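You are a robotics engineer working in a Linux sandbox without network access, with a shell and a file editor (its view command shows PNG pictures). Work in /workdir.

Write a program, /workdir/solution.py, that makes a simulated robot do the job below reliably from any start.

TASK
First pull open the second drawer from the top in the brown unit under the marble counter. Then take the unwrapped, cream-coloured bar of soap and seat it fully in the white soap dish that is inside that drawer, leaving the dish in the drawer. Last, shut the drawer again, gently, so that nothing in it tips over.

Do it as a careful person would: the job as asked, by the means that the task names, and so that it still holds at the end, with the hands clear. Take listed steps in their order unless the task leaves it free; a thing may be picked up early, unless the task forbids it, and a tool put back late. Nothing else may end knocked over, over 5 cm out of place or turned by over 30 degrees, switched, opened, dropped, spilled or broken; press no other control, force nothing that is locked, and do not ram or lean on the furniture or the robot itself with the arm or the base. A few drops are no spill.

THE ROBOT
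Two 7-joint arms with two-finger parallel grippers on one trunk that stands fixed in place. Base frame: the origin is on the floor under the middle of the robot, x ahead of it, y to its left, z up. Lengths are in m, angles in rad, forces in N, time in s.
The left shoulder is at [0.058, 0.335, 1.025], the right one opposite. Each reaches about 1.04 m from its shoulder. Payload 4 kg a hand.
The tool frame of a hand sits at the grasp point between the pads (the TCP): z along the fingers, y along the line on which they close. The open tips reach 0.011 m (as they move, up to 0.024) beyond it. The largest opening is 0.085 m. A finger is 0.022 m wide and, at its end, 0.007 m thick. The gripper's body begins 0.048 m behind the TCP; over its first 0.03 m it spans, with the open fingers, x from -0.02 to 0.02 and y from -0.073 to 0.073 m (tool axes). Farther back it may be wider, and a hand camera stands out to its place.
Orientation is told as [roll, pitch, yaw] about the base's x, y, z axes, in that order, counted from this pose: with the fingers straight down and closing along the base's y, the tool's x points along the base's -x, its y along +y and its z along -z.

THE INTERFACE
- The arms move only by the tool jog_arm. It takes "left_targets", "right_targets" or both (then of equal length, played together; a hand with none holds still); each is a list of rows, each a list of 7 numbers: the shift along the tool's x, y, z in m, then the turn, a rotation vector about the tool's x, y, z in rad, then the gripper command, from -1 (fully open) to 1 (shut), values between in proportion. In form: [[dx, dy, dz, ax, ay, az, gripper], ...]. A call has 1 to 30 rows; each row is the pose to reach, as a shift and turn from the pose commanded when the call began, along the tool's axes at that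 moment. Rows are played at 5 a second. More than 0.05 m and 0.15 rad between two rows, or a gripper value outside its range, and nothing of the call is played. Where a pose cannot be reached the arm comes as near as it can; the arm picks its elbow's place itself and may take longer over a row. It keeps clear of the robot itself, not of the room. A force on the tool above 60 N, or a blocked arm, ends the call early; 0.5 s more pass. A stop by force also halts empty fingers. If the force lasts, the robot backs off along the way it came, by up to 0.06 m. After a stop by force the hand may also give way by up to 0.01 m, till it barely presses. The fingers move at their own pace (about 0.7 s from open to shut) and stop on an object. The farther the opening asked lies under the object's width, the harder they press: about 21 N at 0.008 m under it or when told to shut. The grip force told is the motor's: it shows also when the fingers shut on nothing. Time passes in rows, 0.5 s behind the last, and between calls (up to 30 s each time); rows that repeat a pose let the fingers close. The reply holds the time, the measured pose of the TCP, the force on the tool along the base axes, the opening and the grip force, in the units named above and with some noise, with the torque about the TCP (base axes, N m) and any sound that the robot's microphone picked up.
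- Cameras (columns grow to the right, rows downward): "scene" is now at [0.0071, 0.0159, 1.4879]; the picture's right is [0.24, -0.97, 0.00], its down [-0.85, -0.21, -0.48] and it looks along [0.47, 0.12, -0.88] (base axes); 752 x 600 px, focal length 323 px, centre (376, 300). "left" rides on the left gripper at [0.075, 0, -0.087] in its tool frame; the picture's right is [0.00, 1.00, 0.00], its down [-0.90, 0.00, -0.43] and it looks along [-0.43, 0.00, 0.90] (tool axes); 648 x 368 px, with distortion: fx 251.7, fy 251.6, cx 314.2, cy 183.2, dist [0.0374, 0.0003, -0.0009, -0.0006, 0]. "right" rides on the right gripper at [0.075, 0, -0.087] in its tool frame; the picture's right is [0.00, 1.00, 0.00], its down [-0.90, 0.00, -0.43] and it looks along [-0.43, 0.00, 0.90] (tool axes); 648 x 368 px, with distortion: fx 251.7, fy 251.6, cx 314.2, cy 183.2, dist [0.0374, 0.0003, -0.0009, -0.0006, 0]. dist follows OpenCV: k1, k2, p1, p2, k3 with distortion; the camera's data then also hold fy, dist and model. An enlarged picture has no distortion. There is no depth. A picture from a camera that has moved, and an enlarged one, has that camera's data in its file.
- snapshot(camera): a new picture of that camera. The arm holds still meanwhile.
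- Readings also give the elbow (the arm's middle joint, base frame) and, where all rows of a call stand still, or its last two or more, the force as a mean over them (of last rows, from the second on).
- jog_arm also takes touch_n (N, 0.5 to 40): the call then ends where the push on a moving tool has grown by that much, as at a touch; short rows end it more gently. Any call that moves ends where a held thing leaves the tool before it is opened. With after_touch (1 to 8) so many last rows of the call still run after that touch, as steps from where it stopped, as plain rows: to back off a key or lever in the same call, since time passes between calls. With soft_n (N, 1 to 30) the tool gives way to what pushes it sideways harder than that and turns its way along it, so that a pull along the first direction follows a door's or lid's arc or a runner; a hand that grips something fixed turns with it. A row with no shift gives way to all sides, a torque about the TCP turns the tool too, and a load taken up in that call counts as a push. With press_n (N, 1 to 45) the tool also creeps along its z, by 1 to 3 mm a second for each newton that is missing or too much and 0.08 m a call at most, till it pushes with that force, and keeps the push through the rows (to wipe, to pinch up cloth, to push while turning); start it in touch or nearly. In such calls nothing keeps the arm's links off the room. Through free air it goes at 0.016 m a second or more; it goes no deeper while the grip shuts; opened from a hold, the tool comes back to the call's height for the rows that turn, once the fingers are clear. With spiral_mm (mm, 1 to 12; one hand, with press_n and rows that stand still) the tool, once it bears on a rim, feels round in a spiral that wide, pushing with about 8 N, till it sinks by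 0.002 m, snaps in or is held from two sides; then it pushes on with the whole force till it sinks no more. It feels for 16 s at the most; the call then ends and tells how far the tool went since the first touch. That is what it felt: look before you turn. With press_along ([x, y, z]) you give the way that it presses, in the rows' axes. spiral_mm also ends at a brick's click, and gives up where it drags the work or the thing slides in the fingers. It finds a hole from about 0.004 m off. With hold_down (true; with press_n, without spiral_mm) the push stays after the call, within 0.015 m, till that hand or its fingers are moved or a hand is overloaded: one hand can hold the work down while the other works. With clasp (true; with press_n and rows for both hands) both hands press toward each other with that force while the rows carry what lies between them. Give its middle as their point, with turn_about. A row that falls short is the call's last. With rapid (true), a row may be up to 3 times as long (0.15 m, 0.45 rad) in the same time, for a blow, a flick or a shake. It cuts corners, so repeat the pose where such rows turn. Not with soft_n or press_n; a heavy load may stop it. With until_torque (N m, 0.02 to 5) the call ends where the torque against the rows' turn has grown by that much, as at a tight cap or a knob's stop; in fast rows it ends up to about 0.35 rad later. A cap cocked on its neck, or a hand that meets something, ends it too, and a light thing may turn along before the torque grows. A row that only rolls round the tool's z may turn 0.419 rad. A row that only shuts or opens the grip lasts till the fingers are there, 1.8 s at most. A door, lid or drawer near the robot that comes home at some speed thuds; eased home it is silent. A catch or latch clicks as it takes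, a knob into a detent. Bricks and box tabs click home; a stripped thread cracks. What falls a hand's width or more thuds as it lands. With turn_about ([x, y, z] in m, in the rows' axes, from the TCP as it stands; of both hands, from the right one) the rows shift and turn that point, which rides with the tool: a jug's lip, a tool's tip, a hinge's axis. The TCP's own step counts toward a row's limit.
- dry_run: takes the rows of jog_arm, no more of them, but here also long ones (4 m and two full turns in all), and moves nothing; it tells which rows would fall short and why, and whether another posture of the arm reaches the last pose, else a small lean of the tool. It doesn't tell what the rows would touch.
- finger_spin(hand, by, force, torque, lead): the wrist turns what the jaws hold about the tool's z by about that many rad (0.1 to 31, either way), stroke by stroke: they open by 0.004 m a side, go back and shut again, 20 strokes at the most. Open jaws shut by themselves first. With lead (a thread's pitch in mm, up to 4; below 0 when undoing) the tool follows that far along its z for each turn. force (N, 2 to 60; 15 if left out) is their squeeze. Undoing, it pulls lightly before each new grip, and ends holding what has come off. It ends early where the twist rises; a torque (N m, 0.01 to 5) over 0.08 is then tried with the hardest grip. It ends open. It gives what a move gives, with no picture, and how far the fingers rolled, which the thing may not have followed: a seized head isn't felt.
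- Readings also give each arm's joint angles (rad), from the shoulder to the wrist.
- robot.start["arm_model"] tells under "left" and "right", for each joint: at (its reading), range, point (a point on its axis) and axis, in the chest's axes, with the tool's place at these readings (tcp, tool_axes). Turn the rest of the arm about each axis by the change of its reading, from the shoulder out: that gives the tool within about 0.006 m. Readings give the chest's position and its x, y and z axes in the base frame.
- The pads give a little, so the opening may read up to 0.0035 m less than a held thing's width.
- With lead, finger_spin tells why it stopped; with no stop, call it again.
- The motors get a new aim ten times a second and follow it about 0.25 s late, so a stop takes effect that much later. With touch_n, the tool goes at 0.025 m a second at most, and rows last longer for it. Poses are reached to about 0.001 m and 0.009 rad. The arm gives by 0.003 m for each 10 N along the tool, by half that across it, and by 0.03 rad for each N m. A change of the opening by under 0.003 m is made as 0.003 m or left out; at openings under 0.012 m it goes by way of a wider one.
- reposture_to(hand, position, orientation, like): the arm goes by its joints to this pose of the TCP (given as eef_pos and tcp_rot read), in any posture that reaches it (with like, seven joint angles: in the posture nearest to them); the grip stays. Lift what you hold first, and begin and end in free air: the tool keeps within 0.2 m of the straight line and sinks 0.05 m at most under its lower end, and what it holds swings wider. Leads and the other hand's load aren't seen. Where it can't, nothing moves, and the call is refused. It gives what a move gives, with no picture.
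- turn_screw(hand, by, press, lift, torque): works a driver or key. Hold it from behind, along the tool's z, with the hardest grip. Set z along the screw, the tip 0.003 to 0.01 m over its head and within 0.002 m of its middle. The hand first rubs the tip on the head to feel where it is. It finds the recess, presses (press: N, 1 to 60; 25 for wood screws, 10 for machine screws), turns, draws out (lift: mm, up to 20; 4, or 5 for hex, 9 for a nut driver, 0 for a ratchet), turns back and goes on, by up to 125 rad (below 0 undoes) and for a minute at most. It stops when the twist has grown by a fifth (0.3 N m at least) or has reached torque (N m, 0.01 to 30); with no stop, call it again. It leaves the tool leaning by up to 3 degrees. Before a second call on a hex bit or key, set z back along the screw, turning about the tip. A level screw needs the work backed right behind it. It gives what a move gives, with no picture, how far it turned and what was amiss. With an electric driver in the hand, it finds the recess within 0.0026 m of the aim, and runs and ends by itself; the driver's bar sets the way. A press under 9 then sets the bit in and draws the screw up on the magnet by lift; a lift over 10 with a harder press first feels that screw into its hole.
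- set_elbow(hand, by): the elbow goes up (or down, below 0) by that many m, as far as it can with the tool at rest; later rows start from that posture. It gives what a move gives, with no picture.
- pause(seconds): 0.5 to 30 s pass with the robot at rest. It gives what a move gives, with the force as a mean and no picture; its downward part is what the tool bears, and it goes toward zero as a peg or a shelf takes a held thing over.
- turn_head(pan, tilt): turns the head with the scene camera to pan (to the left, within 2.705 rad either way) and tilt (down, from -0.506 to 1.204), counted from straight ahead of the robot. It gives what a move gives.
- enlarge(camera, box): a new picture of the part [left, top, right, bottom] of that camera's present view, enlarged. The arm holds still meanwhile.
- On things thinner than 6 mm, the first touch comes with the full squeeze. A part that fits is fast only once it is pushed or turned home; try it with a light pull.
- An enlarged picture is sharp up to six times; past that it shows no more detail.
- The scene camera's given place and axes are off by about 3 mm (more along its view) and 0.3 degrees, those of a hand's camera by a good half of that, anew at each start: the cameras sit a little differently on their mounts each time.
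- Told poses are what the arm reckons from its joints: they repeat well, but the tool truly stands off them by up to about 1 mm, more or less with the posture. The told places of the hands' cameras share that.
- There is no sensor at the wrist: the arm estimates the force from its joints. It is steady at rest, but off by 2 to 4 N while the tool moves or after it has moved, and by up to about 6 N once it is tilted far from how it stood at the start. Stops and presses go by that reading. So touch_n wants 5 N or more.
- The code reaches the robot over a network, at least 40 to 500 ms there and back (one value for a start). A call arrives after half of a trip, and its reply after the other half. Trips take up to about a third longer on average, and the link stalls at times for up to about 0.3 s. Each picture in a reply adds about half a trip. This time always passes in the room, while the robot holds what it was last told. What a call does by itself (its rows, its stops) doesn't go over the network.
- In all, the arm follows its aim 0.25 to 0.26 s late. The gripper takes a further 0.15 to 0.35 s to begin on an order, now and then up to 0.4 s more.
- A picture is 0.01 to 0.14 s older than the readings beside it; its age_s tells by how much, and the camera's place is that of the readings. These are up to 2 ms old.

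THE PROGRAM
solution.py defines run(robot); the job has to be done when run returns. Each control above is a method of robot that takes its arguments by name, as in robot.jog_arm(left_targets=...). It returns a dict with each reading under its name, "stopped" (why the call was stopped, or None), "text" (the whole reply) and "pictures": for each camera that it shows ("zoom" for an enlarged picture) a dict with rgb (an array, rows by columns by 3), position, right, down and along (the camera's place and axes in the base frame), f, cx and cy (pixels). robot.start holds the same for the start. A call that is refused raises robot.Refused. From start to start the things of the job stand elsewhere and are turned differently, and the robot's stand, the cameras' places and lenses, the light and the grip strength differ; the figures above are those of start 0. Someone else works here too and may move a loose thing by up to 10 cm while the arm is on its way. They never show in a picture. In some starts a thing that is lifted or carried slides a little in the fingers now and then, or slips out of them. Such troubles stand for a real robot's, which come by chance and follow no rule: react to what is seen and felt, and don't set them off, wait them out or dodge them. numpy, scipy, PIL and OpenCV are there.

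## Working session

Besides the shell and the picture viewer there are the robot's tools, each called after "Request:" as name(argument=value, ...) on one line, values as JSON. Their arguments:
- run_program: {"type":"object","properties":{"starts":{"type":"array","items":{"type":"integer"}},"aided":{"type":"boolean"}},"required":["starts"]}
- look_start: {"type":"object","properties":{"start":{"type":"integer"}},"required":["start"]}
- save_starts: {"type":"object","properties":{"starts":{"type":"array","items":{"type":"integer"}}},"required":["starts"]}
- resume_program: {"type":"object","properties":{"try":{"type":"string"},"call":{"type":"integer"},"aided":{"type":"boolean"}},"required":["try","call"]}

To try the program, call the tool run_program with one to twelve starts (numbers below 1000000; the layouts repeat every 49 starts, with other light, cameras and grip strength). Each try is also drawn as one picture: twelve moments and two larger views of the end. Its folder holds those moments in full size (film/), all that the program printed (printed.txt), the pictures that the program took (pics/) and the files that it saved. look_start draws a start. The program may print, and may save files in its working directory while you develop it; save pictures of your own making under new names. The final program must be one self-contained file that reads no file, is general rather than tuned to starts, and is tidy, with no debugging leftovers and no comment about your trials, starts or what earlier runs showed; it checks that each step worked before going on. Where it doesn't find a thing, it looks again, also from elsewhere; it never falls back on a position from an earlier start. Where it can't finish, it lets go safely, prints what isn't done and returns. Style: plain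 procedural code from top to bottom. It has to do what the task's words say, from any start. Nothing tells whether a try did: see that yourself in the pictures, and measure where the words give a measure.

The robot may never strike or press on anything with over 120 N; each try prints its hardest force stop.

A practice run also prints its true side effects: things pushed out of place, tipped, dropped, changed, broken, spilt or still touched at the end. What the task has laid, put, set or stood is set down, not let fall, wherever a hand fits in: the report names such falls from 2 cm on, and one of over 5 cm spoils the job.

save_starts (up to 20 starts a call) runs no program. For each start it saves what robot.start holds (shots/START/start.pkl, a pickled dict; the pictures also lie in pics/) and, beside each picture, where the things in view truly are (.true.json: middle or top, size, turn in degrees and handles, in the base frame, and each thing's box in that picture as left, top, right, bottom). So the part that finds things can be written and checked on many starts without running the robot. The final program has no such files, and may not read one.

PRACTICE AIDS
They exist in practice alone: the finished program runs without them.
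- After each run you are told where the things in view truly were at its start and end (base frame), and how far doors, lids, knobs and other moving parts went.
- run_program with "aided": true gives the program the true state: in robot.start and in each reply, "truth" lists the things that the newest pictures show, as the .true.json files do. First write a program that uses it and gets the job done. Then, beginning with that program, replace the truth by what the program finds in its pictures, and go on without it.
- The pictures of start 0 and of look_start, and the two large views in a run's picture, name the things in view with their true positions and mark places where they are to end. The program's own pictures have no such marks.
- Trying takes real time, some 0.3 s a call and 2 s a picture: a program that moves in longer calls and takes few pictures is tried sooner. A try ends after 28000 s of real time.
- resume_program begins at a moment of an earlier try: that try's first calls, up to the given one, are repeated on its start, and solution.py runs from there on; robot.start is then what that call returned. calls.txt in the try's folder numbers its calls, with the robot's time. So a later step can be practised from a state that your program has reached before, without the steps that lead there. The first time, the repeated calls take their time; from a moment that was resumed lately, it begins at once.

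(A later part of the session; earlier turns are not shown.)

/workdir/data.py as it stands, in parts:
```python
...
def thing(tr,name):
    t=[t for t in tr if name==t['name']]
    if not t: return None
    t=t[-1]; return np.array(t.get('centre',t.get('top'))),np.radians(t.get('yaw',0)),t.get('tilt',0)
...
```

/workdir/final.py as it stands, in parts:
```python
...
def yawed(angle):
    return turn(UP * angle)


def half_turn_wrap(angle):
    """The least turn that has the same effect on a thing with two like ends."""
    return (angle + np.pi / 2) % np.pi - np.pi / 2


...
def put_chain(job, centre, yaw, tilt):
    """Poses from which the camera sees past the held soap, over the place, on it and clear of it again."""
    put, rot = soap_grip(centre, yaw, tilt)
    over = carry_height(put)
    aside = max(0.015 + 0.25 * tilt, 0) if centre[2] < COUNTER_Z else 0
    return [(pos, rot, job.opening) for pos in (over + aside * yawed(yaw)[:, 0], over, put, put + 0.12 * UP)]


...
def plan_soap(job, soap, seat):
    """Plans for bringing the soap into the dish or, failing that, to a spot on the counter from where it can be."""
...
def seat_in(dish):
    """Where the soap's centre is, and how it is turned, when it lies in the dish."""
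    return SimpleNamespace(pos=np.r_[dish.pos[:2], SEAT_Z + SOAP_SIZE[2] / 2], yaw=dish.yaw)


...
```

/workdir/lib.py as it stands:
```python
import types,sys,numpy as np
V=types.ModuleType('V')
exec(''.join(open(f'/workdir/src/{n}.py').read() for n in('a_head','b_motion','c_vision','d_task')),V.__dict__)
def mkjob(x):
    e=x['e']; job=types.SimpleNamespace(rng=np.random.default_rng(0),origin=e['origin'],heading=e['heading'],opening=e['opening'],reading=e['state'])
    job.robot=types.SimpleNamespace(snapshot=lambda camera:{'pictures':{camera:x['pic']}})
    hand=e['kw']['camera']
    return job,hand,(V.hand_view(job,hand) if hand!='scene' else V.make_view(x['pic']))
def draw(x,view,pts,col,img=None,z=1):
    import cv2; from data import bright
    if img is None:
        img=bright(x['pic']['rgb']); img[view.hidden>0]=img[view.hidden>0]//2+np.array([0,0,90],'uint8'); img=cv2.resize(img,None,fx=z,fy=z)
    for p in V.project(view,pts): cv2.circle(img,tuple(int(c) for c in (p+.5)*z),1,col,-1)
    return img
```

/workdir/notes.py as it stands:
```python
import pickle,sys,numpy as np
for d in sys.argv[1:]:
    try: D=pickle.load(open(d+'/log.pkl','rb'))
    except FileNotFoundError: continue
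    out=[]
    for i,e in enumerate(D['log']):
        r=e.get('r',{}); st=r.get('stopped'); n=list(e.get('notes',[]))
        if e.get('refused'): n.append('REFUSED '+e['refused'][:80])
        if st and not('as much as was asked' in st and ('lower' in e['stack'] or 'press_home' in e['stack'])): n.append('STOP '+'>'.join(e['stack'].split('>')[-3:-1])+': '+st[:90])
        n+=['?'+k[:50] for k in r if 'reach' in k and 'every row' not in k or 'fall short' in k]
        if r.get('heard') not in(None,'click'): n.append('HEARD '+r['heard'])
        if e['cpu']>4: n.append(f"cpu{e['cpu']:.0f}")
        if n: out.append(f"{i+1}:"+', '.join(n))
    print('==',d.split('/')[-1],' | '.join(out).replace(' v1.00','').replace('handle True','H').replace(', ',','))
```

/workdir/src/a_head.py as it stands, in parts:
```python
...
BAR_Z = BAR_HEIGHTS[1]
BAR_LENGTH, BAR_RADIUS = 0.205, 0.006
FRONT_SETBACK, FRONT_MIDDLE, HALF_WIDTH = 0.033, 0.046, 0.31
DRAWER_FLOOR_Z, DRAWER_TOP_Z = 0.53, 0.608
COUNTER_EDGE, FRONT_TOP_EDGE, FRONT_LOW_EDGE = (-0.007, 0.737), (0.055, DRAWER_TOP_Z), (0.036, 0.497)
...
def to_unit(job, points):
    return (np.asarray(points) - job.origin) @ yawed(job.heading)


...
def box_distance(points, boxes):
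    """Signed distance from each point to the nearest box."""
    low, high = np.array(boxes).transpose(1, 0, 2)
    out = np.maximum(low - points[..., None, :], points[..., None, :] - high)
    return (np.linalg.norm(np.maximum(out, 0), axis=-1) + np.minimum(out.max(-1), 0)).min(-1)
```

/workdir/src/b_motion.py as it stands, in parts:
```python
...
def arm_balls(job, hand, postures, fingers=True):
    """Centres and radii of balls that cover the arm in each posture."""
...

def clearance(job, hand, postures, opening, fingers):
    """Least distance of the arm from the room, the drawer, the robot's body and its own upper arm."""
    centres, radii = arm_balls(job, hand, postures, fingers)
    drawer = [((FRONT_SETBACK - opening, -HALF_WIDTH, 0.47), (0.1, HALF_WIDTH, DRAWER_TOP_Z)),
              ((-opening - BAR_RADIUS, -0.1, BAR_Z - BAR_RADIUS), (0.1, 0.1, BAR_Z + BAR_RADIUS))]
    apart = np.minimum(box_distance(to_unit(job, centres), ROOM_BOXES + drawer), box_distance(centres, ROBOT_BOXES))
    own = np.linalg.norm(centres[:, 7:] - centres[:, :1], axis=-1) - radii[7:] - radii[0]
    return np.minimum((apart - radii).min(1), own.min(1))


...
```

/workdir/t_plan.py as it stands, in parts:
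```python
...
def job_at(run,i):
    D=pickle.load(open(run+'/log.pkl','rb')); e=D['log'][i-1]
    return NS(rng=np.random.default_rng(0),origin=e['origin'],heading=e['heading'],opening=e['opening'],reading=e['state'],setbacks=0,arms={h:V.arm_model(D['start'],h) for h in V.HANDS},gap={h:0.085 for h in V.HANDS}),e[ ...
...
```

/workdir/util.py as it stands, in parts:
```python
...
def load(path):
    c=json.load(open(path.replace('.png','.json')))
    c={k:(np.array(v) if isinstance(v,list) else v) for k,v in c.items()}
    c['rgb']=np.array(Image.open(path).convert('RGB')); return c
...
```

```bash
cd /workdir; cat src/d_task.py; cat t_plan.py; cat mk.sh nn.sh
```

```text
# ---------------------------------------------------------------- the drawer

def drawer_grip(job, opening, pitch, lean, camera_side):
    """Poses in free air, just off the grip and in it, for a hand that points down by pitch and aside by lean.

    The hand takes the handle, or, if it points straight down, the top of the drawer's front.
    """
    inward, left, _ = yawed(job.heading).T
    z, x = inward * np.cos(pitch) - UP * np.sin(pitch), camera_side * left
    rot = np.column_stack([x, np.cross(z, x), z]) @ turn([0, lean, 0])
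    held = from_unit(job, [-opening, 0, BAR_Z]) - 0.006 * z
    if pitch > 1.5:
        held = from_unit(job, [FRONT_MIDDLE - opening, 0, DRAWER_TOP_Z + 0.011])
    off = held - 0.03 * z
    free = off + (0.08 * UP if pitch > 0.9 else -0.07 * z)
    return [(pos, rot, opening) for pos in (free, off, held)]


def plan_stroke(job, goal):
    """Plans for sliding the drawer as far toward the goal as one grip allows."""
    grips = [*product(np.radians([35, 55, 65]), np.radians([0, -25, 25]), (1, -1)), *product([np.pi / 2], [0], (1, -1))]
    for end in np.linspace(goal, job.opening, int(abs(goal - job.opening) / 0.025) + 2)[:-1]:
        options = [SimpleNamespace(chain=drawer_grip(job, job.opening, *grip) + drawer_grip(job, end, *grip)[::-1],
                                   gap=FRONT_GAP if grip[0] > 1.5 else BAR_GAP, grip=grip, end=end,
                                   cost=abs(grip[1]) + 3 * (grip[0] - 0.6) ** 2)
                   for grip in grips if grip[0] < 0.9 or min(end, job.opening) > 0.06]
        plans = plan_either_hand(job, options)
        if plans:
            return plans
    return []


def holding_drawer(job, hand):
    return BAR_RADIUS < finger_gap(job, hand) < 0.024


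def slide_held_drawer(job, hand, end):
    """Slide the gripped drawer to an opening, slowly, and slower still into its catch. Tell whether it got there.

    While the catch is pulled free the hand also bears down, so that the handle stays deep between the pads.
    """
    inward = yawed(job.heading)[:, 0]
    shut_at = tool_pose(job, hand)[0] @ inward + job.opening
    aim = job.opening
    while aim != end:
        rot, settings = tool_pose(job, hand)[1], {}
        if aim > CATCH_REACH:
            stop, step = np.clip(end, max(aim - 0.12, CATCH_REACH), aim + 0.12), 0.007
        elif end < aim:
            stop, step = end, 0.002
        else:
            stop, step = min(end, aim + 0.07), 0.005
            settings = {"press_n": min(13 + 6 * job.setbacks, 28), "press_along": (-UP @ rot).tolist()}
        went = jog(job, hand, (aim - stop) * inward @ rot, np.zeros(3), step, **settings)
        if not holding_drawer(job, hand):
            return False
        aim, job.opening = stop, shut_at - tool_pose(job, hand)[0] @ inward
        if not went:
            return False
    return True


def press_home(job, hand):
    """Ease the gripped drawer against its stop. Tell whether it was felt where it should be, or the catch was heard."""
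    inward = yawed(job.heading)[:, 0]
    before, heard = tool_pose(job, hand)[0], str(job.reading.get("heard"))
    jog(job, hand, 0.02 * inward @ tool_pose(job, hand)[1], np.zeros(3), 0.001, touch_n=14)
    job.opening -= (tool_pose(job, hand)[0] - before) @ inward
    clicked = "click" in heard + str(job.reading.get("heard"))
    return bool(job.reading["stopped"]) and (clicked or job.opening < 0.004)


def stroke(job, goal):
    """Grip the drawer, slide it toward an opening and let go. Tell whether it got all the way there."""
    chosen = begin(job, plan_stroke(job, goal))
    if chosen is None or not see_handle(job, chosen.hand):
        job.setbacks += 1
        return False
    hand = chosen.hand
    free, off, held = drawer_grip(job, job.opening, *chosen.grip)
    worked = (glide(job, hand, *free[:2]) and glide(job, hand, *off[:2], step=0.015)
              and glide(job, hand, *held[:2], step=0.005, touch_n=10))
    if worked:
        set_fingers(job, hand, SHUT_GAP)
        worked = holding_drawer(job, hand) and slide_held_drawer(job, hand, chosen.end)
        if worked and chosen.end == 0:
            worked = press_home(job, hand)
        set_fingers(job, hand, chosen.gap)
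    glide(job, hand, tool_pose(job, hand)[0] + off[0] - held[0], off[1], step=0.01)
    glide(job, hand, tool_pose(job, hand)[0] + free[0] - off[0], free[1], step=0.02)
    job.setbacks = 0 if worked else job.setbacks + 1
    return worked and chosen.end == goal


def open_drawer(job):
    """Pull the drawer out as far as it can come and still keep off the robot's column."""
    find_unit(job)
    inward, left, _ = to_unit(job, np.zeros(3))
    beside = max(abs(left) - HALF_WIDTH, 0)
    goal = min(FULL_OPENING, -inward - np.sqrt(max(0.16 ** 2 - beside ** 2, 0)))
    for _ in range(7):
        stroke(job, goal)
        if job.opening > goal - 0.02:
            return
    if job.opening < 0.25:
        raise Trouble("the drawer could not be pulled open")


def shut_drawer(job):
    if not any(stroke(job, 0.0) for _ in range(7)):
        raise Trouble("the drawer could not be pushed home")


# ---------------------------------------------------------------- the soap

def soap_grip(centre, yaw, tilt):
    """Tool pose with the pads low on the long sides of a level bar of soap; tilt leans the hand along the bar."""
    rot = yawed(yaw) @ turn([0, tilt, 0]) @ FINGERS_DOWN
    return centre - (0.008 + 0.004 * abs(tilt)) * rot[:, 2], rot


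def carry_height(pos):
    return np.r_[pos[:2], COUNTER_Z + 0.06]


def put_chain(job, centre, yaw, tilt):
    """Poses from which the camera sees past the held soap, over the place, on it and clear of it again."""
    put, rot = soap_grip(centre, yaw, tilt)
    over = carry_height(put)
    aside = max(0.015 + 0.25 * tilt, 0) if centre[2] < COUNTER_Z else 0
    return [(pos, rot, job.opening) for pos in (over + aside * yawed(yaw)[:, 0], over, put, put + 0.12 * UP)]


def pick_chain(job, centre, yaw, tilt, goal):
    """Poses over the soap, round it, lifted, and on a way to a goal pose that stays above the counter or the drawer."""
    pick, rot = soap_grip(centre, yaw, tilt)
    lifted = carry_height(pick)
    inward, left, height = to_unit(job, lifted)
    bend = (lifted + goal[0]) / 2
    if inward > 0 > to_unit(job, goal[0])[0]:
        bend = from_unit(job, [min(inward, 0.07), np.clip(left, -0.22, 0.22), height])
    ready = pick - 0.09 * rot[:, 2] if centre[2] > COUNTER_Z else pick + 0.12 * UP
    return [(pos, axes, job.opening) for pos, axes in ((ready, rot), (pick, rot), (lifted, rot), (bend, goal[1] @ rot))]


def plan_carry(job, soap, target, tilts):
    """Plans for bringing the soap from one place and yaw to another in a single grip."""
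    least = half_turn_wrap(target.yaw - soap.yaw)
    options = []
    for yaw, tilt, swing in product((soap.yaw, soap.yaw + np.pi), np.radians(tilts),
                                    (least, least - np.copysign(np.pi, least))):
        put = put_chain(job, target.pos, yaw + swing, tilt)
        options.append(SimpleNamespace(
            chain=pick_chain(job, soap.pos, yaw, tilt, (put[0][0], yawed(swing / 2))) + put, yaw=yaw, tilt=tilt,
            swing=swing, target=target, gap=OPEN_GAP if soap.pos[2] > COUNTER_Z else NARROW_GAP,
            cost=3 * abs(tilt) + tilt + 0.2 * abs(swing)))
    return plan_either_hand(job, options)


def plan_soap(job, soap, seat):
    """Plans for bringing the soap into the dish or, failing that, to a spot on the counter from where it can be."""
    upright, leaning = (0, -10, 10, -20, 20), (0, -20, 20, -35, 35, -50, 50)
    plans = plan_carry(job, soap, seat, upright)
    if plans:
        return plans
    spots = [SimpleNamespace(pos=from_unit(job, [0.07, left, COUNTER_Z + SOAP_SIZE[2] / 2]), yaw=job.heading + yaw)
             for left, yaw in product((0.1, 0.2, 0.0, 0.3, -0.1), np.radians([0, 90, 45, -45]))]
    for onward in (upright[:1], upright):
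        for spot in spots:
            plans = plan_carry(job, spot, seat, onward) and plan_carry(job, soap, spot, leaning)
            if plans:
                return plans
    return []


def seat_in(dish):
    """Where the soap's centre is, and how it is turned, when it lies in the dish."""
    return SimpleNamespace(pos=np.r_[dish.pos[:2], SEAT_Z + SOAP_SIZE[2] / 2], yaw=dish.yaw)


def moved(thing, before, shift, swing):
    return np.linalg.norm((thing.pos - before.pos)[:2]) > shift or abs(half_turn_wrap(thing.yaw - before.yaw)) > swing


def holding_soap(job, hand):
    return abs(finger_gap(job, hand) - SOAP_SIZE[1]) < 0.007


def convey(job, hand, chain, step=0.025):
    """Run along a chain with the soap. Tell whether that worked and the soap is still held."""
    return all(glide(job, hand, pos, rot, step) and holding_soap(job, hand) for pos, rot, *_ in chain)


def pick_up(job, chosen, soap):
    """Come down to the soap, looking on the way, grip it and lift it. Give the chain that was begun, or None."""
    hand, chain = chosen.hand, chosen.chain
    for share, step in ((0.5, 0.02), (1, 0.008)):
        seen = spot_soap(job, hand_view(job, hand), area_round(job, soap.pos, 0.06), soap.pos[2])
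        if seen is None or moved(seen, soap, 0.03, 0.35):
            break
        yaw = chosen.yaw + half_turn_wrap(seen.yaw - chosen.yaw)
        chain = pick_chain(job, seen.pos, yaw, chosen.tilt, (chosen.chain[4][0], yawed(chosen.swing / 2)))
        ready, pick, _ = [link[0] for link in chain[:3]]
        glide(job, hand, ready + share * (pick - ready), chain[1][1], step, touch_n=9)
    if np.linalg.norm(tool_pose(job, hand)[0] - chain[1][0]) < 0.008:
        set_fingers(job, hand, SHUT_GAP)
        if holding_soap(job, hand):
            job.load = (seen.pos - chain[1][0]) @ chain[1][1]
            see_load(job, hand, hand_view(job, hand), chosen.tilt)
            if abs(job.load[0]) < 0.013:
                return chain if convey(job, hand, chain[2:3], step=0.012) else None
        set_fingers(job, hand, chosen.gap)
    glide(job, hand, *chain[0][:2])
    return None


def lower(job, hand, pos, rot):
    """Lower the held soap till it touches, at about this pose. Tell how much higher that was."""
    if convey(job, hand, [(pos + 0.025 * UP, rot)], step=0.015):
        glide(job, hand, pos - 0.014 * UP, rot, step=0.003, touch_n=7)
    return tool_pose(job, hand)[0][2] - pos[2]


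def let_go(job, hand):
    """Open the fingers just enough, draw them up and open them wide."""
    pos, rot = tool_pose(job, hand)
    set_fingers(job, hand, SOAP_SIZE[1] + 0.007)
    glide(job, hand, pos + 0.04 * UP, rot, step=0.01)
    job.gap[hand] = OPEN_GAP
    glide(job, hand, pos + 0.12 * UP, rot)


def put_in_dish(job, chosen):
    """From above the drawer, find the dish, come down to it and set the soap in. Tell whether it is seated."""
    hand, tilt, seat, yaw = chosen.hand, chosen.tilt, chosen.target, chosen.yaw + chosen.swing
    for _ in range(4):
        if not convey(job, hand, put_chain(job, seat.pos, yaw, tilt)[:1]):
            return False
        view = hand_view(job, hand)
        see_load(job, hand, view, tilt)
        dish = spot_dish(job, view, seat) or seat
        yaw += half_turn_wrap(dish.yaw - yaw)
        look, over, put, _ = chain = put_chain(job, seat_in(dish).pos, yaw, tilt)
        if moved(dish, seat, 0.02, 0.15) and not plan(job, hand, [SimpleNamespace(chain=chain, cost=0)], seeds=1):
            return False
        seat = seat_in(dish)
        if not convey(job, hand, [over, (put[0] + 0.08 * UP, put[1])]):
            return False
        view = hand_view(job, hand)
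        see_load(job, hand, view, tilt)
        dish = fit_dish(job, view, seat, 0.006)
        if dish.score > 0.45:
            if lower(job, hand, seat_in(dish).pos - put[1] @ job.load, put[1]) < 0.02 and holding_soap(job, hand):
                let_go(job, hand)
                return see_seated(job, hand, seat)
        if not convey(job, hand, [over]):
            return False
    return False


def carry(job, chosen, soap):
    """Pick the soap up and set it down as planned, or else back where it was. Tell whether it is in the dish."""
    hand = chosen.hand
    chain = pick_up(job, chosen, soap)
    if chain and convey(job, hand, chain[3:]):
        if chosen.target.pos[2] < COUNTER_Z:
            if put_in_dish(job, chosen):
                return True
        elif convey(job, hand, chosen.chain[5:6]):
            lower(job, hand, *chosen.chain[6][:2])
            let_go(job, hand)
    if holding_soap(job, hand) and job.gap[hand] == SHUT_GAP:
        chain = chain or chosen.chain
        glide(job, hand, carry_height(tool_pose(job, hand)[0]), tool_pose(job, hand)[1])
        if convey(job, hand, [chain[3], chain[2]]):
            lower(job, hand, *chain[1][:2])
    if job.gap[hand] == SHUT_GAP:
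        let_go(job, hand)
    return False


def seat_soap(job):
    for job.setbacks in range(10):
        seat, soap = seat_in(find_dish(job)), find_soap(job)
        if soap.pos[2] < COUNTER_Z and moved(soap, seat, 0.07, np.pi):
            soap.pos[2] = DRAWER_FLOOR_Z + SOAP_SIZE[2] / 2
        chosen = begin(job, plan_soap(job, soap, seat))
        if chosen and (soap.pos[2] < COUNTER_Z and see_seated(job, chosen.hand, seat) or carry(job, chosen, soap)):
            job.setbacks = 0
            return
    raise Trouble("the soap could not be seated in the dish")


# ---------------------------------------------------------------- the job

def run(robot):
    start = robot.start
    job = SimpleNamespace(robot=robot, reading=start, rng=np.random.default_rng(0), opening=0.0, load=None, setbacks=0,
                          scene=make_view(start["pictures"]["scene"]),
                          arms={hand: arm_model(start, hand) for hand in HANDS},
                          gap={hand: OPEN_GAP for hand in HANDS})
    steps = [(open_drawer, "open the drawer"), (seat_soap, "seat the soap in the dish"), (shut_drawer, "shut the drawer")]
    for number, (step, _) in enumerate(steps):
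        try:
            step(job)
        except (Trouble, robot.Refused) as trouble:
            print(f"Stopped: {trouble}. Not done: {', '.join(name for _, name in steps[number:])}.")
            return
from lib import *; from data import *
import time
from types import SimpleNamespace as NS
def job_at(run,i):
    D=pickle.load(open(run+'/log.pkl','rb')); e=D['log'][i-1]
    return NS(rng=np.random.default_rng(0),origin=e['origin'],heading=e['heading'],opening=e['opening'],reading=e['state'],setbacks=0,arms={h:V.arm_model(D['start'],h) for h in V.HANDS},gap={h:0.085 for h in V.HANDS}),e['r']['truth'],D
def why(job,hand,chain,seeds=300):
    arm=job.arms[hand]; out=[]
    for pos,rot,op in chain:
        st=np.linalg.norm(pos-0.309*rot[:,2]-arm.points[1])
        g=job.rng.uniform([-1.6,0,-1.8,0.4,-3,-2,-3],[1.6,1.9,1.8,2.3,3,2,3],(seeds,7))
        q,ok=V.inverse(arm,g,np.tile(pos,(seeds,1)),np.tile(rot,(seeds,1,1)),40)
        c=V.clearance(job,hand,q[ok],op,False) if ok.any() else [-9]
        out.append(f'{st:.2f}/{ok.sum()}/{max(c)*1000:.0f}')
    return ' '.join(out)
if __name__=='__main__':
  for run,i in(('runs/019_start27',17),('runs/019_start33',23),('runs/019_start30',61)):
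    job,T,D=job_at(run,i); d=thing(T,'soap dish'); seat=V.seat_in(NS(pos=d[0],yaw=d[1]))
    print(run,'dish unit',V.to_unit(job,d[0]).round(3),round(np.degrees(V.half_turn_wrap(d[1]-job.heading))),'robot',V.to_unit(job,np.zeros(3)).round(2),round(np.degrees(job.heading)))
    if '30' in run: s=thing(T,'bar of soap'); seat=NS(pos=s[0],yaw=s[1]); print(V.to_unit(job,s[0]).round(3),round(np.degrees(V.half_turn_wrap(s[1]-job.heading))))
    for hand in V.HANDS:
      for flip in(0,np.pi):
        for tilt in(0,-20,20):
            print(hand,round(flip),tilt,why(job,hand,V.put_chain(job,seat.pos,seat.yaw+flip,np.radians(tilt)),100))
#!/bin/bash
cd /workdir; cat src/a_head.py <(echo) src/b_motion.py src/c_vision.py src/d_task.py > final.py
cat final.py "$@" > solution.py; python3 -c "import ast;ast.parse(open('solution.py').read())"; python3 -m pyflakes solution.py 2>/dev/null
#!/bin/bash
cd /workdir; cat runs/$1_*/printed.txt; python3 notes.py runs/$1_* | sed -E 's/[0-9]+:[lr] grip[^|]*\| [0-9]+:H [^|]*(\||$)//g; s/ tilt([0-3])( |,)/\2/g'
```

```bash
cd /workdir; cat lib.py data.py; cat src/z_dev.py; cat mkfault.py; python3 - <<'E'
import json,glob
print(glob.glob('shots/27/*'), glob.glob('shots/27/pics/*'))
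E
```

```text
import types,sys,numpy as np
V=types.ModuleType('V')
exec(''.join(open(f'/workdir/src/{n}.py').read() for n in('a_head','b_motion','c_vision','d_task')),V.__dict__)
def mkjob(x):
    e=x['e']; job=types.SimpleNamespace(rng=np.random.default_rng(0),origin=e['origin'],heading=e['heading'],opening=e['opening'],reading=e['state'])
    job.robot=types.SimpleNamespace(snapshot=lambda camera:{'pictures':{camera:x['pic']}})
    hand=e['kw']['camera']
    return job,hand,(V.hand_view(job,hand) if hand!='scene' else V.make_view(x['pic']))
def draw(x,view,pts,col,img=None,z=1):
    import cv2; from data import bright
    if img is None:
        img=bright(x['pic']['rgb']); img[view.hidden>0]=img[view.hidden>0]//2+np.array([0,0,90],'uint8'); img=cv2.resize(img,None,fx=z,fy=z)
    for p in V.project(view,pts): cv2.circle(img,tuple(int(c) for c in (p+.5)*z),1,col,-1)
    return img
import pickle,glob,numpy as np,cv2
def items(tag,pat='runs/00[89]_*'):
    for d in sorted(glob.glob(pat)):
        try: D=pickle.load(open(d+'/log.pkl','rb'))
        except FileNotFoundError: continue
        for i,e in enumerate(D['log']):
            if e.get('tag')==tag and e.get('name') in('snapshot','enlarge') and 'r' in e:
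                pic=list(e['r']['pictures'].values())[0]
                yield dict(run=d,i=i+1,e=e,pic=pic,truth=e['r'].get('truth',[]),start=D['start'],name=d.split('start')[1]+':'+str(i+1))
def thing(tr,name):
    t=[t for t in tr if name==t['name']]
    if not t: return None
    t=t[-1]; return np.array(t.get('centre',t.get('top'))),np.radians(t.get('yaw',0)),t.get('tilt',0)
def bright(a):
    a=a/255.; return ((a/max(np.percentile(a,99.5),.1)).clip(0,1)**0.7*255).astype('uint8')
def sheet(ims,cols,w,out,labels=None):
    ims=[cv2.resize(i,(w,int(i.shape[0]*w/i.shape[1])),interpolation=cv2.INTER_AREA) for i in ims]
    h=max(i.shape[0] for i in ims); W=np.zeros((h*((len(ims)+cols-1)//cols),w*cols,3),'uint8')
    for k,i in enumerate(ims):
        i=i.copy()
        if labels: cv2.putText(i,labels[k],(4,14),0,0.45,(255,0,255),1)
        W[k//cols*h:k//cols*h+i.shape[0],k%cols*w:k%cols*w+w]=i
    cv2.imwrite(out,W[...,::-1],[cv2.IMWRITE_JPEG_QUALITY,90])
def starts(rng=range(36)):
    import json
    for s in rng:
        d=pickle.load(open(f'shots/{s}/start.pkl','rb')); T=json.load(open(f'shots/{s}/pics/000_scene.true.json'))['things']
        t=[t for t in T if t['name'].startswith('second')][0]
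        yield s,d,T,np.array(t['handles'][0]),np.arctan2(-t['axis'][1],-t['axis'][0])



import pickle as _pk, time as _tm, sys as _sys, traceback as _tb
class _Spy:
    def __init__(s,robot): s._r=robot; s.start=robot.start; s.Refused=robot.Refused; s.log=[]; s.last=robot.start; s.t=_tm.process_time(); s.truth=robot.start.get('truth') or []
    def __getattr__(s,name):
        def call(**kw):
            st=[f.name for f in _tb.extract_stack()[:-1] if f.name not in('_w','<genexpr>')]; st=st[st.index('run')+2:] if 'run' in st else st
            f=_sys._getframe(1); job=None
            while f and job is None: job=f.f_locals.get('job'); f=f.f_back
            tag=[n for n in st if n in('see_handle','find_dish','find_soap','pick_up','put_in_dish','see_seated')]
            e=dict(name=name,kw=kw,stack='>'.join(st),cpu=_tm.process_time()-s.t,tag=tag[-1] if tag else '',origin=getattr(job,'origin',None),heading=getattr(job,'heading',None),opening=getattr(job,'opening',None),notes=[])
            s.log.append(e)
            try: r=getattr(s._r,name)(**kw)
            except s.Refused as ex: e['refused']=str(ex); raise
            finally: s.t=_tm.process_time()
            e['r']={k:v for k,v in r.items() if k!='text'}
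            if 'clock' in r: s.last=r
            if r.get('pictures'): s.truth=r.get('truth') or []
            e['state']={k:v for k,v in s.last.items() if k not in('text','pictures','truth','arm_model')}
            return r
        return call
_S=[]
def _note(t):
    if _S[0].log: _S[0].log[-1]['notes'].append(t)
def _true(n):
    t=[t for t in _S[0].truth if t['name']==n]
    return (np.array(t[-1].get('centre',t[-1].get('top'))),np.radians(t[-1].get('yaw',0)),t[-1].get('tilt',0)) if t else None
def _mm(v): return np.round(np.asarray(v,float)*1000).astype(int).tolist()
def _err(f,n):
    t=_true(n)
    if f is None: return 'none'+('' if t is None else ' (in view)')
    return f's{f.score:.2f} v{f.seen:.2f}'+('' if t is None else f' e{_mm(((f.pos-t[0])@f.rot)[:2])} {np.degrees(half_turn_wrap(f.yaw-t[1])):.0f}d')
def _wrap(name,say):
    g=globals()[name]
    def _w(*a,**k):
        r=g(*a,**k); t=say(r,*a)
        if t: _note(t)
        return r
    globals()[name]=_w
def _handle(r,job,hand):
    t=[t for t in _S[0].truth if t['name'].startswith('second') and 'handles' in t]
    return f'handle {r} o{job.opening:.3f}'+(f" e{_mm(((from_unit(job,[-job.opening,0,0])-t[0]['handles'][0])@yawed(job.heading))[:2])} {np.degrees(job.heading-np.arctan2(-t[0]['axis'][1],-t[0]['axis'][0])):.1f}d" if t else '')
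def _load(r,job,hand,view,tilt):
    t=_true('bar of soap'); p,R=tool_pose(job,hand)
    return f'load {_mm(job.load)}'+('' if t is None else f' true {_mm((t[0]-p)@R)} tilt{t[2]}')
_wrap('spot_dish',lambda r,*a:'dish '+_err(r,'soap dish'))
_wrap('spot_soap',lambda r,job,view,*a:'soap '+_err(r,'bar of soap')+(f' L{soap_likeness(view,r):.2f}' if r else ''))
_wrap('see_handle',_handle); _wrap('see_load',_load)
_wrap('see_seated',lambda r,*a:f'seated {r}')
_wrap('lower',lambda r,*a:f'lower {r*1000:.1f}')
_wrap('begin',lambda r,job,plans:f'NO BEGIN of {len(plans)}' if r is None else f"{r.hand[0]} "+(f'grip{np.degrees(r.grip[:2]).round().astype(int).tolist()}>{r.end:.2f}' if hasattr(r,'grip') else f"tilt{np.degrees(r.tilt):.0f}{' relay' if r.target.pos[2]>0.7 else ''}" if hasattr(r,'tilt') else 'look'))
_wrap('fit_dish',lambda r,job,view,near,play:'hover '+_err(r,'soap dish') if play<0.01 else None)
_run=run
def run(robot):
    spy=_Spy(robot); _S[:]=[spy]
    try: _run(spy)
    finally: _pk.dump(dict(start=robot.start,log=spy.log),open('log.pkl','wb'))
import sys,pickle
sc={}
for a in sys.argv[1:]:
    s,f=a.split('='); sc[tuple(pickle.load(open(f'shots/{s}/start.pkl','rb'))['left_eef_pos'])]=f.split(',')
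open('/tmp/x.py','w').write('_SC='+repr(sc)+'''
_done=set()
def _once(job,name):
    f=[f for f in _SC.get(tuple(job.robot.start['left_eef_pos']),[]) if f.split(':')[0]==name and f not in _done]
    if f: _done.add(f[0]); _note('FAULT '+f[0]); return [float(v) for v in f[0].split(':')[1:]] or True
_run2=run
def run(robot): _done.clear(); _run2(robot)
_sl=see_load
def see_load(job,hand,view,tilt):
    _sl(job,hand,view,tilt); p,R=tool_pose(job,hand)
    if to_unit(job,p)[0]<0.02 and job.gap[hand]==SHUT_GAP and _sys._getframe(1).f_code.co_name=='put_in_dish':
        f=_once(job,'drop' if p[2]>0.75 else 'lowdrop')
        if f:
            glide(job,hand,p+yawed(job.heading)@[f[0],f[1],0],R); set_fingers(job,hand,0.066); set_fingers(job,hand,SHUT_GAP)
_fd=find_dish
def find_dish(job):
    d=_fd(job); f=_once(job,'dish')
    if f: d.pos=d.pos+yawed(job.heading)@[f[0],f[1],0]; d.yaw+=f[2]
    return d
_pd=put_in_dish
def put_in_dish(job,chosen):
    if _once(job,'back'):
        convey(job,chosen.hand,chosen.chain[4:5]); return False
    return _pd(job,chosen)
_su=spot_unit
def spot_unit(job):
    r=_su(job)
    if _once(job,'unit'): return False
    f=_once(job,'origin')
    if f: job.origin=job.origin+yawed(job.heading)@[f[0],f[1],0]
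    return r
''')
['shots/27/start.pkl', 'shots/27/pics'] ['shots/27/pics/000_scene.png', 'shots/27/pics/000_left.json', 'shots/27/pics/000_left.png', 'shots/27/pics/000_scene.json', 'shots/27/pics/000_scene.true.json', 'shots/27/pics/000_right.true.json', 'shots/27/pics/000_right.png', 'shots/27/pics/000_left.true.json', 'shots/27/pics/000_right.json']
```

```bash
cd /workdir; python3 - <<'E'
from t_plan import *
job,T,D=job_at('runs/019_start27',17)
for t in T:
    print(t)
E
nproc
```

```text
{'name': 'second vanity drawer', 'centre': [0.698, 0.086, 0.538], 'handles': [[0.49, -0.123, 0.552]], 'moves': 'slides', 'axis': [-0.71, -0.71, 0.0], 'now': 0.3428, 'shut_open': [0.0, 0.575]}
{'name': 'bar of soap', 'centre': [0.781, 0.191, 0.763], 'size': [0.087, 0.057, 0.03], 'yaw': -45.0, 'tilt': 0, 'foot_top_z': [0.748, 0.778]}
{'name': 'soap dish', 'top': [0.69, -0.11, 0.54], 'size': [0.091, 0.056], 'yaw': 41.0}
{'name': 'soap dish', 'centre': [0.69, -0.11, 0.542], 'size': [0.125, 0.09, 0.024], 'yaw': 41.0, 'tilt': 0, 'foot_top_z': [0.53, 0.554]}
{'name': 'lid', 'centre': [0.483, 0.111, 0.578], 'size': [0.072, 0.072, 0.01], 'yaw': -45.0, 'tilt': 0, 'foot_top_z': [0.574, 0.583]}
{'name': 'body butter jar', 'centre': [0.483, 0.111, 0.555], 'size': [0.064, 0.064, 0.049], 'yaw': -45.0, 'tilt': 0, 'foot_top_z': [0.53, 0.579]}
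{'name': 'medicine box', 'centre': [0.794, -0.072, 0.561], 'size': [0.105, 0.022, 0.062], 'yaw': -40.0, 'tilt': 0, 'foot_top_z': [0.53, 0.592]}
{'name': 'lid', 'centre': [0.681, 0.154, 0.578], 'size': [0.072, 0.072, 0.01], 'yaw': -45.0, 'tilt': 0, 'foot_top_z': [0.574, 0.583]}
{'name': 'medicine box', 'centre': [0.826, -0.041, 0.561], 'size': [0.105, 0.022, 0.062], 'yaw': -48.0, 'tilt': 0, 'foot_top_z': [0.53, 0.592]}
{'name': 'clay mask jar', 'centre': [0.681, 0.154, 0.555], 'size': [0.064, 0.064, 0.049], 'yaw': -45.0, 'tilt': 0, 'foot_top_z': [0.53, 0.579]}
2
```

```bash
cd /workdir; ls runs | sed 's/_.*//' | uniq -c | tail -12; python3 - <<'E'
from lib import *; from data import *
import collections
seen={}
for d in sorted(glob.glob('runs/01[4-9]_*')):
    try: D=pickle.load(open(d+'/log.pkl','rb'))
    except Exception: continue
    s=int(d.split('start')[1])
    if s in seen: continue
    for e in D['log']:
        if e.get('tag')=='find_dish' and 'r' in e and e['r'].get('truth'):
            T=e['r']['truth']; t=[t for t in T if t['name'].startswith('second')]
            if not t or not thing(T,'soap dish'): continue
            t=t[0]; h=np.array(t['handles'][0]); hd=np.arctan2(-t['axis'][1],-t['axis'][0]); R=V.yawed(hd)
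            out=[]
            for x in T:
                if 'foot_top_z' in x and 0.52<x['foot_top_z'][0]<0.54:
                    p=(np.array(x['centre'])-h)@R
                    out.append((x['name'].replace(' ','')[:8],int(p[0]*1000),int(p[1]*1000),int(x['foot_top_z'][1]*1000),round(np.degrees(V.half_turn_wrap(np.radians(x['yaw'])-hd)))))
            seen[s]=out; break
for s in sorted(seen): print(s,' '.join(f'{n}({a},{b},{z},{y})' for n,a,b,z,y in seen[s]))
E
```

```text
      1 008
     12 009
      1 010
      1 011
      1 012
      1 013
      3 014
      1 015
     12 016
     12 017
      3 018
     11 019
0 bodybutt(161,169,579,-90) soapdish(206,53,554,23) medicine(251,-180,592,-85) packofsu(501,129,583,-86) medicine(296,-180,592,87) claymask(331,60,579,-90)
1 bodybutt(161,169,579,-90) soapdish(135,-177,554,23) medicine(251,-179,592,-85) claymask(331,60,579,-90) medicine(296,-180,592,87)
2 soapdish(141,-36,554,-24) bodybutt(160,170,579,-90) medicine(251,-180,592,-85) medicine(295,-179,592,87) claymask(330,60,579,-90)
3 soapdish(208,-26,554,-7) bodybutt(160,170,579,-90) medicine(251,-180,592,-85) medicine(295,-179,592,87) claymask(330,60,579,-90)
4 soapdish(222,-32,554,81) bodybutt(160,169,579,-90) medicine(251,-180,592,-85) claymask(331,60,579,-90) medicine(296,-180,592,87) lintroll(380,-130,582,-88)
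5 soapdish(134,-83,554,-33) bodybutt(161,169,579,-90) medicine(251,-180,592,-85) medicine(296,-180,592,87) lintroll(381,-130,582,-88) claymask(330,59,579,-90) tissuebo(511,-125,602,87)
6 bodybutt(161,169,579,-90) soapdish(139,-187,554,-83) medicine(251,-180,592,-85) claymask(330,59,579,-90) medicine(296,-180,592,87)
7 soapdish(187,13,554,57) bodybutt(161,169,579,-90) medicine(251,-180,592,-85) claymask(331,60,579,-90) medicine(296,-180,592,87) lintroll(381,-130,582,-88)
8 bodybutt(161,169,579,-90) soapdish(219,-36,554,2) medicine(251,-180,592,-85) claymask(330,59,579,-90) medicine(296,-180,592,87)
9 soapdish(190,47,554,-75) bodybutt(160,170,579,-90) medicine(250,-179,592,-85) medicine(295,-179,592,87) claymask(330,60,579,-90)
10 soapdish(133,-167,554,-16) bodybutt(161,169,579,-90) medicine(251,-180,592,-85) claymask(330,59,579,-90) medicine(296,-180,592,87)
11 soapdish(127,17,554,57) bodybutt(160,170,579,-90) medicine(251,-180,592,-85) medicine(295,-179,592,87) claymask(330,60,579,-90)
12 soapdish(164,19,554,-8) bodybutt(160,170,579,-90) medicine(251,-180,592,-85) medicine(295,-179,592,87) claymask(330,60,579,-90)
13 soapdish(137,-149,554,-11) bodybutt(160,170,579,-90) medicine(251,-180,592,-85) medicine(295,-179,592,87) claymask(330,60,579,-90)
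14 soapdish(217,-22,554,-69) bodybutt(161,169,579,-90) medicine(251,-180,592,-85) claymask(331,60,579,-90) medicine(296,-180,592,87) lintroll(381,-130,582,-88)
15 soapdish(187,-1,554,15) bodybutt(160,169,579,-90) medicine(251,-180,592,-85) claymask(331,60,579,-90) medicine(296,-180,592,87) lintroll(380,-130,582,-88)
16 soapdish(156,-84,554,68) bodybutt(161,169,579,-90) medicine(251,-179,592,-85) claymask(331,60,579,-90) medicine(296,-179,592,87)
17 soapdish(192,31,554,-5) bodybutt(160,169,579,-90) medicine(251,-180,592,-85) claymask(330,60,579,-90) medicine(295,-180,592,87) lintroll(381,-130,582,-88)
18 soapdish(149,-130,554,61) bodybutt(161,169,579,-90) medicine(251,-180,592,-85) claymask(330,59,579,-90) medicine(296,-180,592,87)
19 soapdish(146,-137,554,68) bodybutt(160,170,579,-90) medicine(250,-179,592,-85) claymask(330,60,579,-90) medicine(295,-179,592,87)
20 bodybutt(160,170,579,-90) soapdish(139,-201,554,-56) medicine(250,-179,592,-85) medicine(295,-179,592,87) claymask(330,60,579,-90)
21 soapdish(173,-13,554,65) bodybutt(161,169,579,-90) medicine(251,-180,592,-85) medicine(296,-180,592,87) claymask(330,59,579,-90)
22 bodybutt(161,169,579,-90) soapdish(215,7,554,81) medicine(251,-180,592,-85) claymask(331,60,579,-90) medicine(296,-180,592,87)
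23 soapdish(174,-16,554,-38) bodybutt(160,170,579,-90) medicine(250,-179,592,-85) claymask(330,60,579,-90) medicine(295,-179,592,87)
24 soapdish(207,13,554,26) bodybutt(161,170,579,-90) medicine(251,-179,592,-85) claymask(330,60,579,-90) medicine(296,-179,592,87) lintroll(381,-129,582,-88)
25 soapdish(142,44,554,68) bodybutt(160,169,579,-90) medicine(251,-180,592,-85) claymask(331,60,579,-90) medicine(296,-180,592,87)
26 soapdish(190,42,554,-89) bodybutt(160,170,579,-90) medicine(251,-178,592,-85) claymask(330,60,579,-90) medicine(296,-178,592,87)
27 soapdish(150,-132,554,-4) bodybutt(160,170,579,-90) medicine(251,-178,592,-85) medicine(295,-179,592,87) claymask(330,60,579,-90)
28 soapdish(130,-135,554,1) bodybutt(161,169,579,-90) medicine(251,-180,592,-85) claymask(331,60,579,-90) medicine(296,-180,592,87) lintroll(381,-129,582,-88)
29 soapdish(205,33,554,27) bodybutt(161,170,579,-90) medicine(251,-179,592,-85) medicine(296,-179,592,87) claymask(331,60,579,-90)
30 soapdish(154,-119,554,3) bodybutt(160,170,579,-90) claymask(330,60,579,-90) medicine(295,-179,592,87)
31 soapdish(132,-173,554,-44) bodybutt(161,169,579,-90) medicine(251,-180,592,-85) claymask(331,60,579,-90) medicine(296,-180,592,87) lintroll(381,-129,582,-88)
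32 soapdish(147,-161,554,-80) bodybutt(160,170,579,-90) medicine(250,-179,592,-85) claymask(330,60,579,-90) medicine(295,-179,592,87)
33 soapdish(140,-45,554,48) bodybutt(160,170,579,-90) medicine(250,-179,592,-85) medicine(295,-179,592,87) claymask(330,60,579,-90)
34 soapdish(205,16,554,-9) bodybutt(161,169,579,-90) medicine(251,-180,592,-85) medicine(296,-180,592,87) claymask(330,59,579,-90)
35 bodybutt(161,169,579,-90) soapdish(204,75,554,-1) medicine(251,-179,592,-85) claymask(331,60,579,-90) medicine(296,-180,592,87)
```

```bash
cd /workdir; python3 - <<'E'
import re
p='src/a_head.py'; s=open(p).read()
s=s.replace("DRAWER_FLOOR_Z, DRAWER_TOP_Z = 0.53, 0.608","DRAWER_FLOOR_Z, CONTENTS_TOP_Z, DRAWER_TOP_Z, WALL_THICKNESS = 0.53, 0.592, 0.608, 0.026")
open(p,'w').write(s)
p='src/b_motion.py'; s=open(p).read()
old=s[s.index("def clearance(job"):s.index("    apart = np.minimum(box_distance(to_unit")]
new='''def drawer_boxes(opening):
    """The drawer's handle, its front, its sides and what stands in it."""
    face, inside = FRONT_SETBACK - opening, HALF_WIDTH - WALL_THICKNESS
    return [((-opening - BAR_RADIUS, -0.1, BAR_Z - BAR_RADIUS), (0.1, 0.1, BAR_Z + BAR_RADIUS)),
            ((face, -HALF_WIDTH, 0.47), (face + WALL_THICKNESS, HALF_WIDTH, DRAWER_TOP_Z)),
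            ((face, inside, 0.47), (0.1, HALF_WIDTH, DRAWER_TOP_Z)),
            ((face, -HALF_WIDTH, 0.47), (0.1, -inside, DRAWER_TOP_Z)),
            ((face, -HALF_WIDTH, 0.47), (0.1, HALF_WIDTH, CONTENTS_TOP_Z))]


def clearance(job, hand, postures, opening, fingers):
    """Least distance of the arm from the room, the drawer, the robot's body and its own upper arm."""
    centres, radii = arm_balls(job, hand, postures, fingers)
    drawer = drawer_boxes(opening)
'''
s=s.replace(old,new); open(p,'w').write(s)
E
cat > t_cover.py <<'E'
from t_plan import *
import sys
def first(run):
    D=pickle.load(open(run+'/log.pkl','rb'))
    for i,e in enumerate(D['log']):
        if e.get('tag')=='find_soap': return i+1
runs={}
for d in sorted(glob.glob('runs/01[4-9]_*')): runs[int(d.split('start')[1])]=d
def setup(s):
    run=runs[s]; i=first(run); job,T,D=job_at(run,i)
    d=[thing(e['r']['truth'],'soap dish') for e in D['log'] if 'r' in e and e['r'].get('truth') and thing(e['r']['truth'],'soap dish')][0]
    d=[thing(e['r']['truth'],'soap dish') for e in D['log'][i-3:] if 'r' in e and e['r'].get('truth') and thing(e['r']['truth'],'soap dish')][0]
    sp=[thing(e['r']['truth'],'bar of soap') for e in D['log'][i-1:] if 'r' in e and e['r'].get('truth') and thing(e['r']['truth'],'bar of soap')][0]
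    return job,NS(pos=d[0],yaw=d[1]),NS(pos=sp[0],yaw=sp[1])
if __name__=='__main__':
  for s in map(int,sys.argv[1:]):
    job,dish,soap=setup(s); seat=V.seat_in(dish); t=time.process_time()
    P=V.plan_soap(job,soap,seat)
    print(s,'open',round(job.opening,3),'soap',V.to_unit(job,soap.pos)[:2].round(2),len(P),[(p.hand[0],round(np.degrees(p.tilt)),'relay'*int(p.target.pos[2]>.7)) for p in P[:1]],f'{time.process_time()-t:.1f}s',flush=True)
E
(python3 t_cover.py $(seq 0 17) > /tmp/c1.txt 2>&1 & python3 t_cover.py $(seq 18 35) > /tmp/c2.txt 2>&1; wait); cat /tmp/c1.txt /tmp/c2.txt
```

```text
0 open 0.34 soap [0.08 0.11] 24 [('l', 0, '')] 0.8s
1 open 0.345 soap [ 0.11 -0.1 ] 12 [('l', -10, '')] 0.3s
2 open 0.344 soap [ 0.19 -0.06] 12 [('l', -35, 'relay')] 0.2s
3 open 0.343 soap [0.24 0.16] 12 [('l', 0, '')] 0.4s
4 open 0.343 soap [0.06 0.26] 24 [('l', -10, '')] 0.4s
5 open 0.336 soap [ 0.17 -0.01] 12 [('l', 0, '')] 0.5s
6 open 0.339 soap [ 0.05 -0.07] 24 [('l', 0, '')] 0.6s
7 open 0.346 soap [0.15 0.37] 12 [('l', -10, '')] 0.2s
8 open 0.337 soap [0.26 0.27] 12 [('l', 0, '')] 0.4s
9 open 0.345 soap [0.19 0.15] 12 [('l', -10, '')] 0.4s
10 open 0.336 soap [ 0.17 -0.02] 12 [('l', 0, '')] 0.7s
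11 open 0.344 soap [0.23 0.09] 12 [('l', -20, '')] 0.1s
12 open 0.345 soap [0.25 0.27] 12 [('l', 0, '')] 0.4s
13 open 0.346 soap [0.05 0.19] 12 [('r', 10, '')] 0.2s
14 open 0.346 soap [0.11 0.37] 12 [('l', -10, '')] 0.2s
15 open 0.339 soap [0.11 0.32] 12 [('l', -10, '')] 0.2s
16 open 0.341 soap [ 0.17 -0.01] 12 [('l', 0, '')] 0.5s
17 open 0.347 soap [0.1  0.21] 24 [('l', -35, 'relay')] 0.4s
18 open 0.344 soap [0.17 0.04] 12 [('l', 0, '')] 0.6s
19 open 0.341 soap [ 0.08 -0.01] 12 [('l', -20, '')] 0.1s
20 open 0.34 soap [ 0.07 -0.03] 12 [('l', 10, '')] 0.2s
21 open 0.339 soap [0.17 0.16] 12 [('l', 0, '')] 0.3s
22 open 0.339 soap [ 0.11 -0.08] 12 [('l', -35, 'relay')] 0.2s
23 open 0.341 soap [ 0.17 -0.06] 12 [('l', -20, '')] 0.1s
24 open 0.344 soap [0.12 0.06] 12 [('r', -20, '')] 0.2s
25 open 0.343 soap [0.13 0.18] 12 [('r', -10, '')] 0.3s
26 open 0.345 soap [ 0.21 -0.07] 22 [('r', 50, 'relay')] 0.3s
27 open 0.343 soap [0.09 0.01] 0 [] 0.0s
28 open 0.347 soap [0.18 0.24] 12 [('l', 0, '')] 0.8s
29 open 0.346 soap [0.05 0.09] 12 [('l', 0, '')] 0.5s
30 open 0.339 soap [0.12 0.18] 12 [('l', 0, '')] 0.8s
31 open 0.343 soap [ 0.05 -0.03] 23 [('l', 0, '')] 0.6s
32 open 0.344 soap [0.12 0.26] 12 [('l', 10, '')] 0.3s
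33 open 0.343 soap [0.16 0.23] 12 [('l', -20, '')] 0.1s
34 open 0.346 soap [0.08 0.22] 12 [('l', 0, '')] 0.6s
35 open 0.344 soap [0.09 0.31] 12 [('l', 0, '')] 0.6s
```

```bash
cd /workdir; python3 - <<'E'
from t_cover import *
job,dish,soap=setup(27); seat=V.seat_in(dish)
print('dish unit',V.to_unit(job,dish.pos).round(3),round(np.degrees(V.half_turn_wrap(dish.yaw-job.heading))),'robot',V.to_unit(job,np.zeros(3)).round(2),round(np.degrees(job.heading)), dish.pos)
for hand in V.HANDS:
  for flip in(0,np.pi):
    for tilt in(0,-10,10,-20,20,-30,30):
        print(hand,round(flip),tilt,why(job,hand,V.put_chain(job,seat.pos,seat.yaw+flip,np.radians(tilt)),200))
E
python3 showlog.py 1-20 runs/019_start27 | cut -c1-220; ls runs/*_start27
```

```text
dish unit [-0.193 -0.136  0.54 ] -4 robot [-0.6   0.43  0.  ] 45 [ 0.69 -0.11  0.54]
right 0 0 0.69/144/102 0.68/130/104 0.69/144/27 0.67/138/102
right 0 -10 0.62/152/105 0.62/144/105 0.64/148/17 0.62/141/105
right 0 10 0.78/0/-9000 0.73/120/96 0.74/0/-9000 0.72/128/77
right 0 -20 0.57/164/106 0.57/152/106 0.59/174/-0 0.57/180/106
right 0 20 0.87/0/-9000 0.78/0/-9000 0.79/0/-9000 0.77/0/-9000
right 0 -30 0.53/174/107 0.53/182/107 0.56/187/-14 0.53/170/100
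right 0 30 0.96/0/-9000 0.82/0/-9000 0.84/0/-9000 0.82/0/-9000
right 3 0 0.66/119/105 0.68/115/103 0.69/136/27 0.67/121/90
right 3 -10 0.73/131/96 0.73/137/96 0.74/0/-9000 0.72/129/70
right 3 10 0.57/126/109 0.62/117/105 0.64/111/26 0.62/122/105
right 3 -20 0.78/0/-9000 0.78/0/-9000 0.79/0/-9000 0.77/0/-9000
right 3 20 0.48/154/113 0.57/130/106 0.59/165/20 0.57/149/106
right 3 -30 0.82/0/-9000 0.82/0/-9000 0.84/0/-9000 0.82/0/-9000
right 3 30 0.40/167/118 0.53/160/107 0.56/163/4 0.53/163/107
left 0 0 0.78/0/-9000 0.78/0/-9000 0.79/0/-9000 0.77/0/-9000
left 0 -10 0.77/0/-9000 0.77/0/-9000 0.78/0/-9000 0.76/0/-9000
left 0 10 0.81/0/-9000 0.79/0/-9000 0.80/0/-9000 0.79/0/-9000
left 0 -20 0.76/0/-9000 0.76/0/-9000 0.77/0/-9000 0.76/0/-9000
left 0 20 0.85/0/-9000 0.81/0/-9000 0.82/0/-9000 0.81/0/-9000
left 0 -30 0.75/0/-9000 0.75/0/-9000 0.78/0/-9000 0.75/0/-9000
left 0 30 0.90/0/-9000 0.83/0/-9000 0.85/0/-9000 0.83/0/-9000
left 3 0 0.78/0/-9000 0.78/0/-9000 0.79/0/-9000 0.77/0/-9000
left 3 -10 0.79/0/-9000 0.79/0/-9000 0.80/0/-9000 0.79/0/-9000
left 3 10 0.76/0/-9000 0.77/0/-9000 0.78/0/-9000 0.76/0/-9000
left 3 -20 0.81/0/-9000 0.81/0/-9000 0.82/0/-9000 0.81/0/-9000
left 3 20 0.75/0/-9000 0.76/0/-9000 0.77/0/-9000 0.76/0/-9000
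left 3 -30 0.83/0/-9000 0.83/0/-9000 0.85/0/-9000 0.83/0/-9000
left 3 30 0.76/0/-9000 0.75/0/-9000 0.78/0/-9000 0.75/0/-9000
== runs/019_start27 cpu max 1.7
1 jog_a stroke>begin>set_fingers t4 r [0.515, -0.174, 0.955] F[-0.1, -0.1, -0.2] g0.0315 o0.000   
2 repos stroke>begin>travel t8 r [0.52, 0.031, 0.828] F[1.4, -1.6, -0.5] g0.0315 o0.000 q[ 0.08  1.05 -0.33  1.34 -0.69  1.06  1.59]   
3 repos stroke>begin>travel t12 r [0.674, 0.055, 0.613] F[2.5, -1.9, -1.3] g0.0315 o0.000 q[ 0.27  1.5   0.07  1.18 -1.78  0.92  0.72]   
4 dry_r stroke>begin>can_follow   
5 snaps stroke>see_handle>hand_view   
6 jog_a stroke>glide>jog t14 r [0.667, 0.061, 0.613] F[2.3, -0.7, 0.7] g0.0315 o0.000   
7 jog_a stroke>glide>jog t15 r [0.709, 0.102, 0.573] F[2.5, -0.8, -1.1] g0.0315 o0.000   
8 jog_a stroke>glide>jog t17 r [0.725, 0.119, 0.556] F[2.3, -1.9, -0.3] g0.0315 o0.000   
9 jog_a open_drawer>stroke>set_fingers t20 r [0.725, 0.119, 0.555] F[2.6, -1.6, -0.2] g0.0115 o0.000   
10 jog_a stroke>slide_held_drawer>jog t23 r [0.683, 0.078, 0.556] F[5.5, 5.4, 13.1] g0.0115 o0.000   
11 jog_a stroke>slide_held_drawer>jog t28 r [0.598, -0.008, 0.556] F[6.6, 7.2, 12.0] g0.0115 o0.059   
12 jog_a stroke>slide_held_drawer>jog t32 r [0.511, -0.095, 0.556] F[5.0, 5.4, 12.9] g0.0115 o0.180   
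13 jog_a stroke>slide_held_drawer>jog t34 r [0.483, -0.123, 0.555] F[3.9, 6.1, 13.5] g0.0115 o0.302   
14 jog_a open_drawer>stroke>set_fingers t36 r [0.483, -0.123, 0.556] F[2.0, -0.7, 0.4] g0.032 o0.343   
15 jog_a stroke>glide>jog t38 r [0.462, -0.147, 0.565] F[2.6, -1.1, 0.5] g0.032 o0.343   
16 jog_a stroke>glide>jog t39 r [0.422, -0.188, 0.606] F[0.8, -1.9, -0.1] g0.0324 o0.343   
17 enlar find_dish>views_of>scene_view   
18 enlar find_soap>views_of>scene_view   
19 enlar find_dish>views_of>scene_view   
20 enlar find_soap>views_of>scene_view   
calls.txt
film
film.png
log.pkl
pics
printed.txt
solution.py
```

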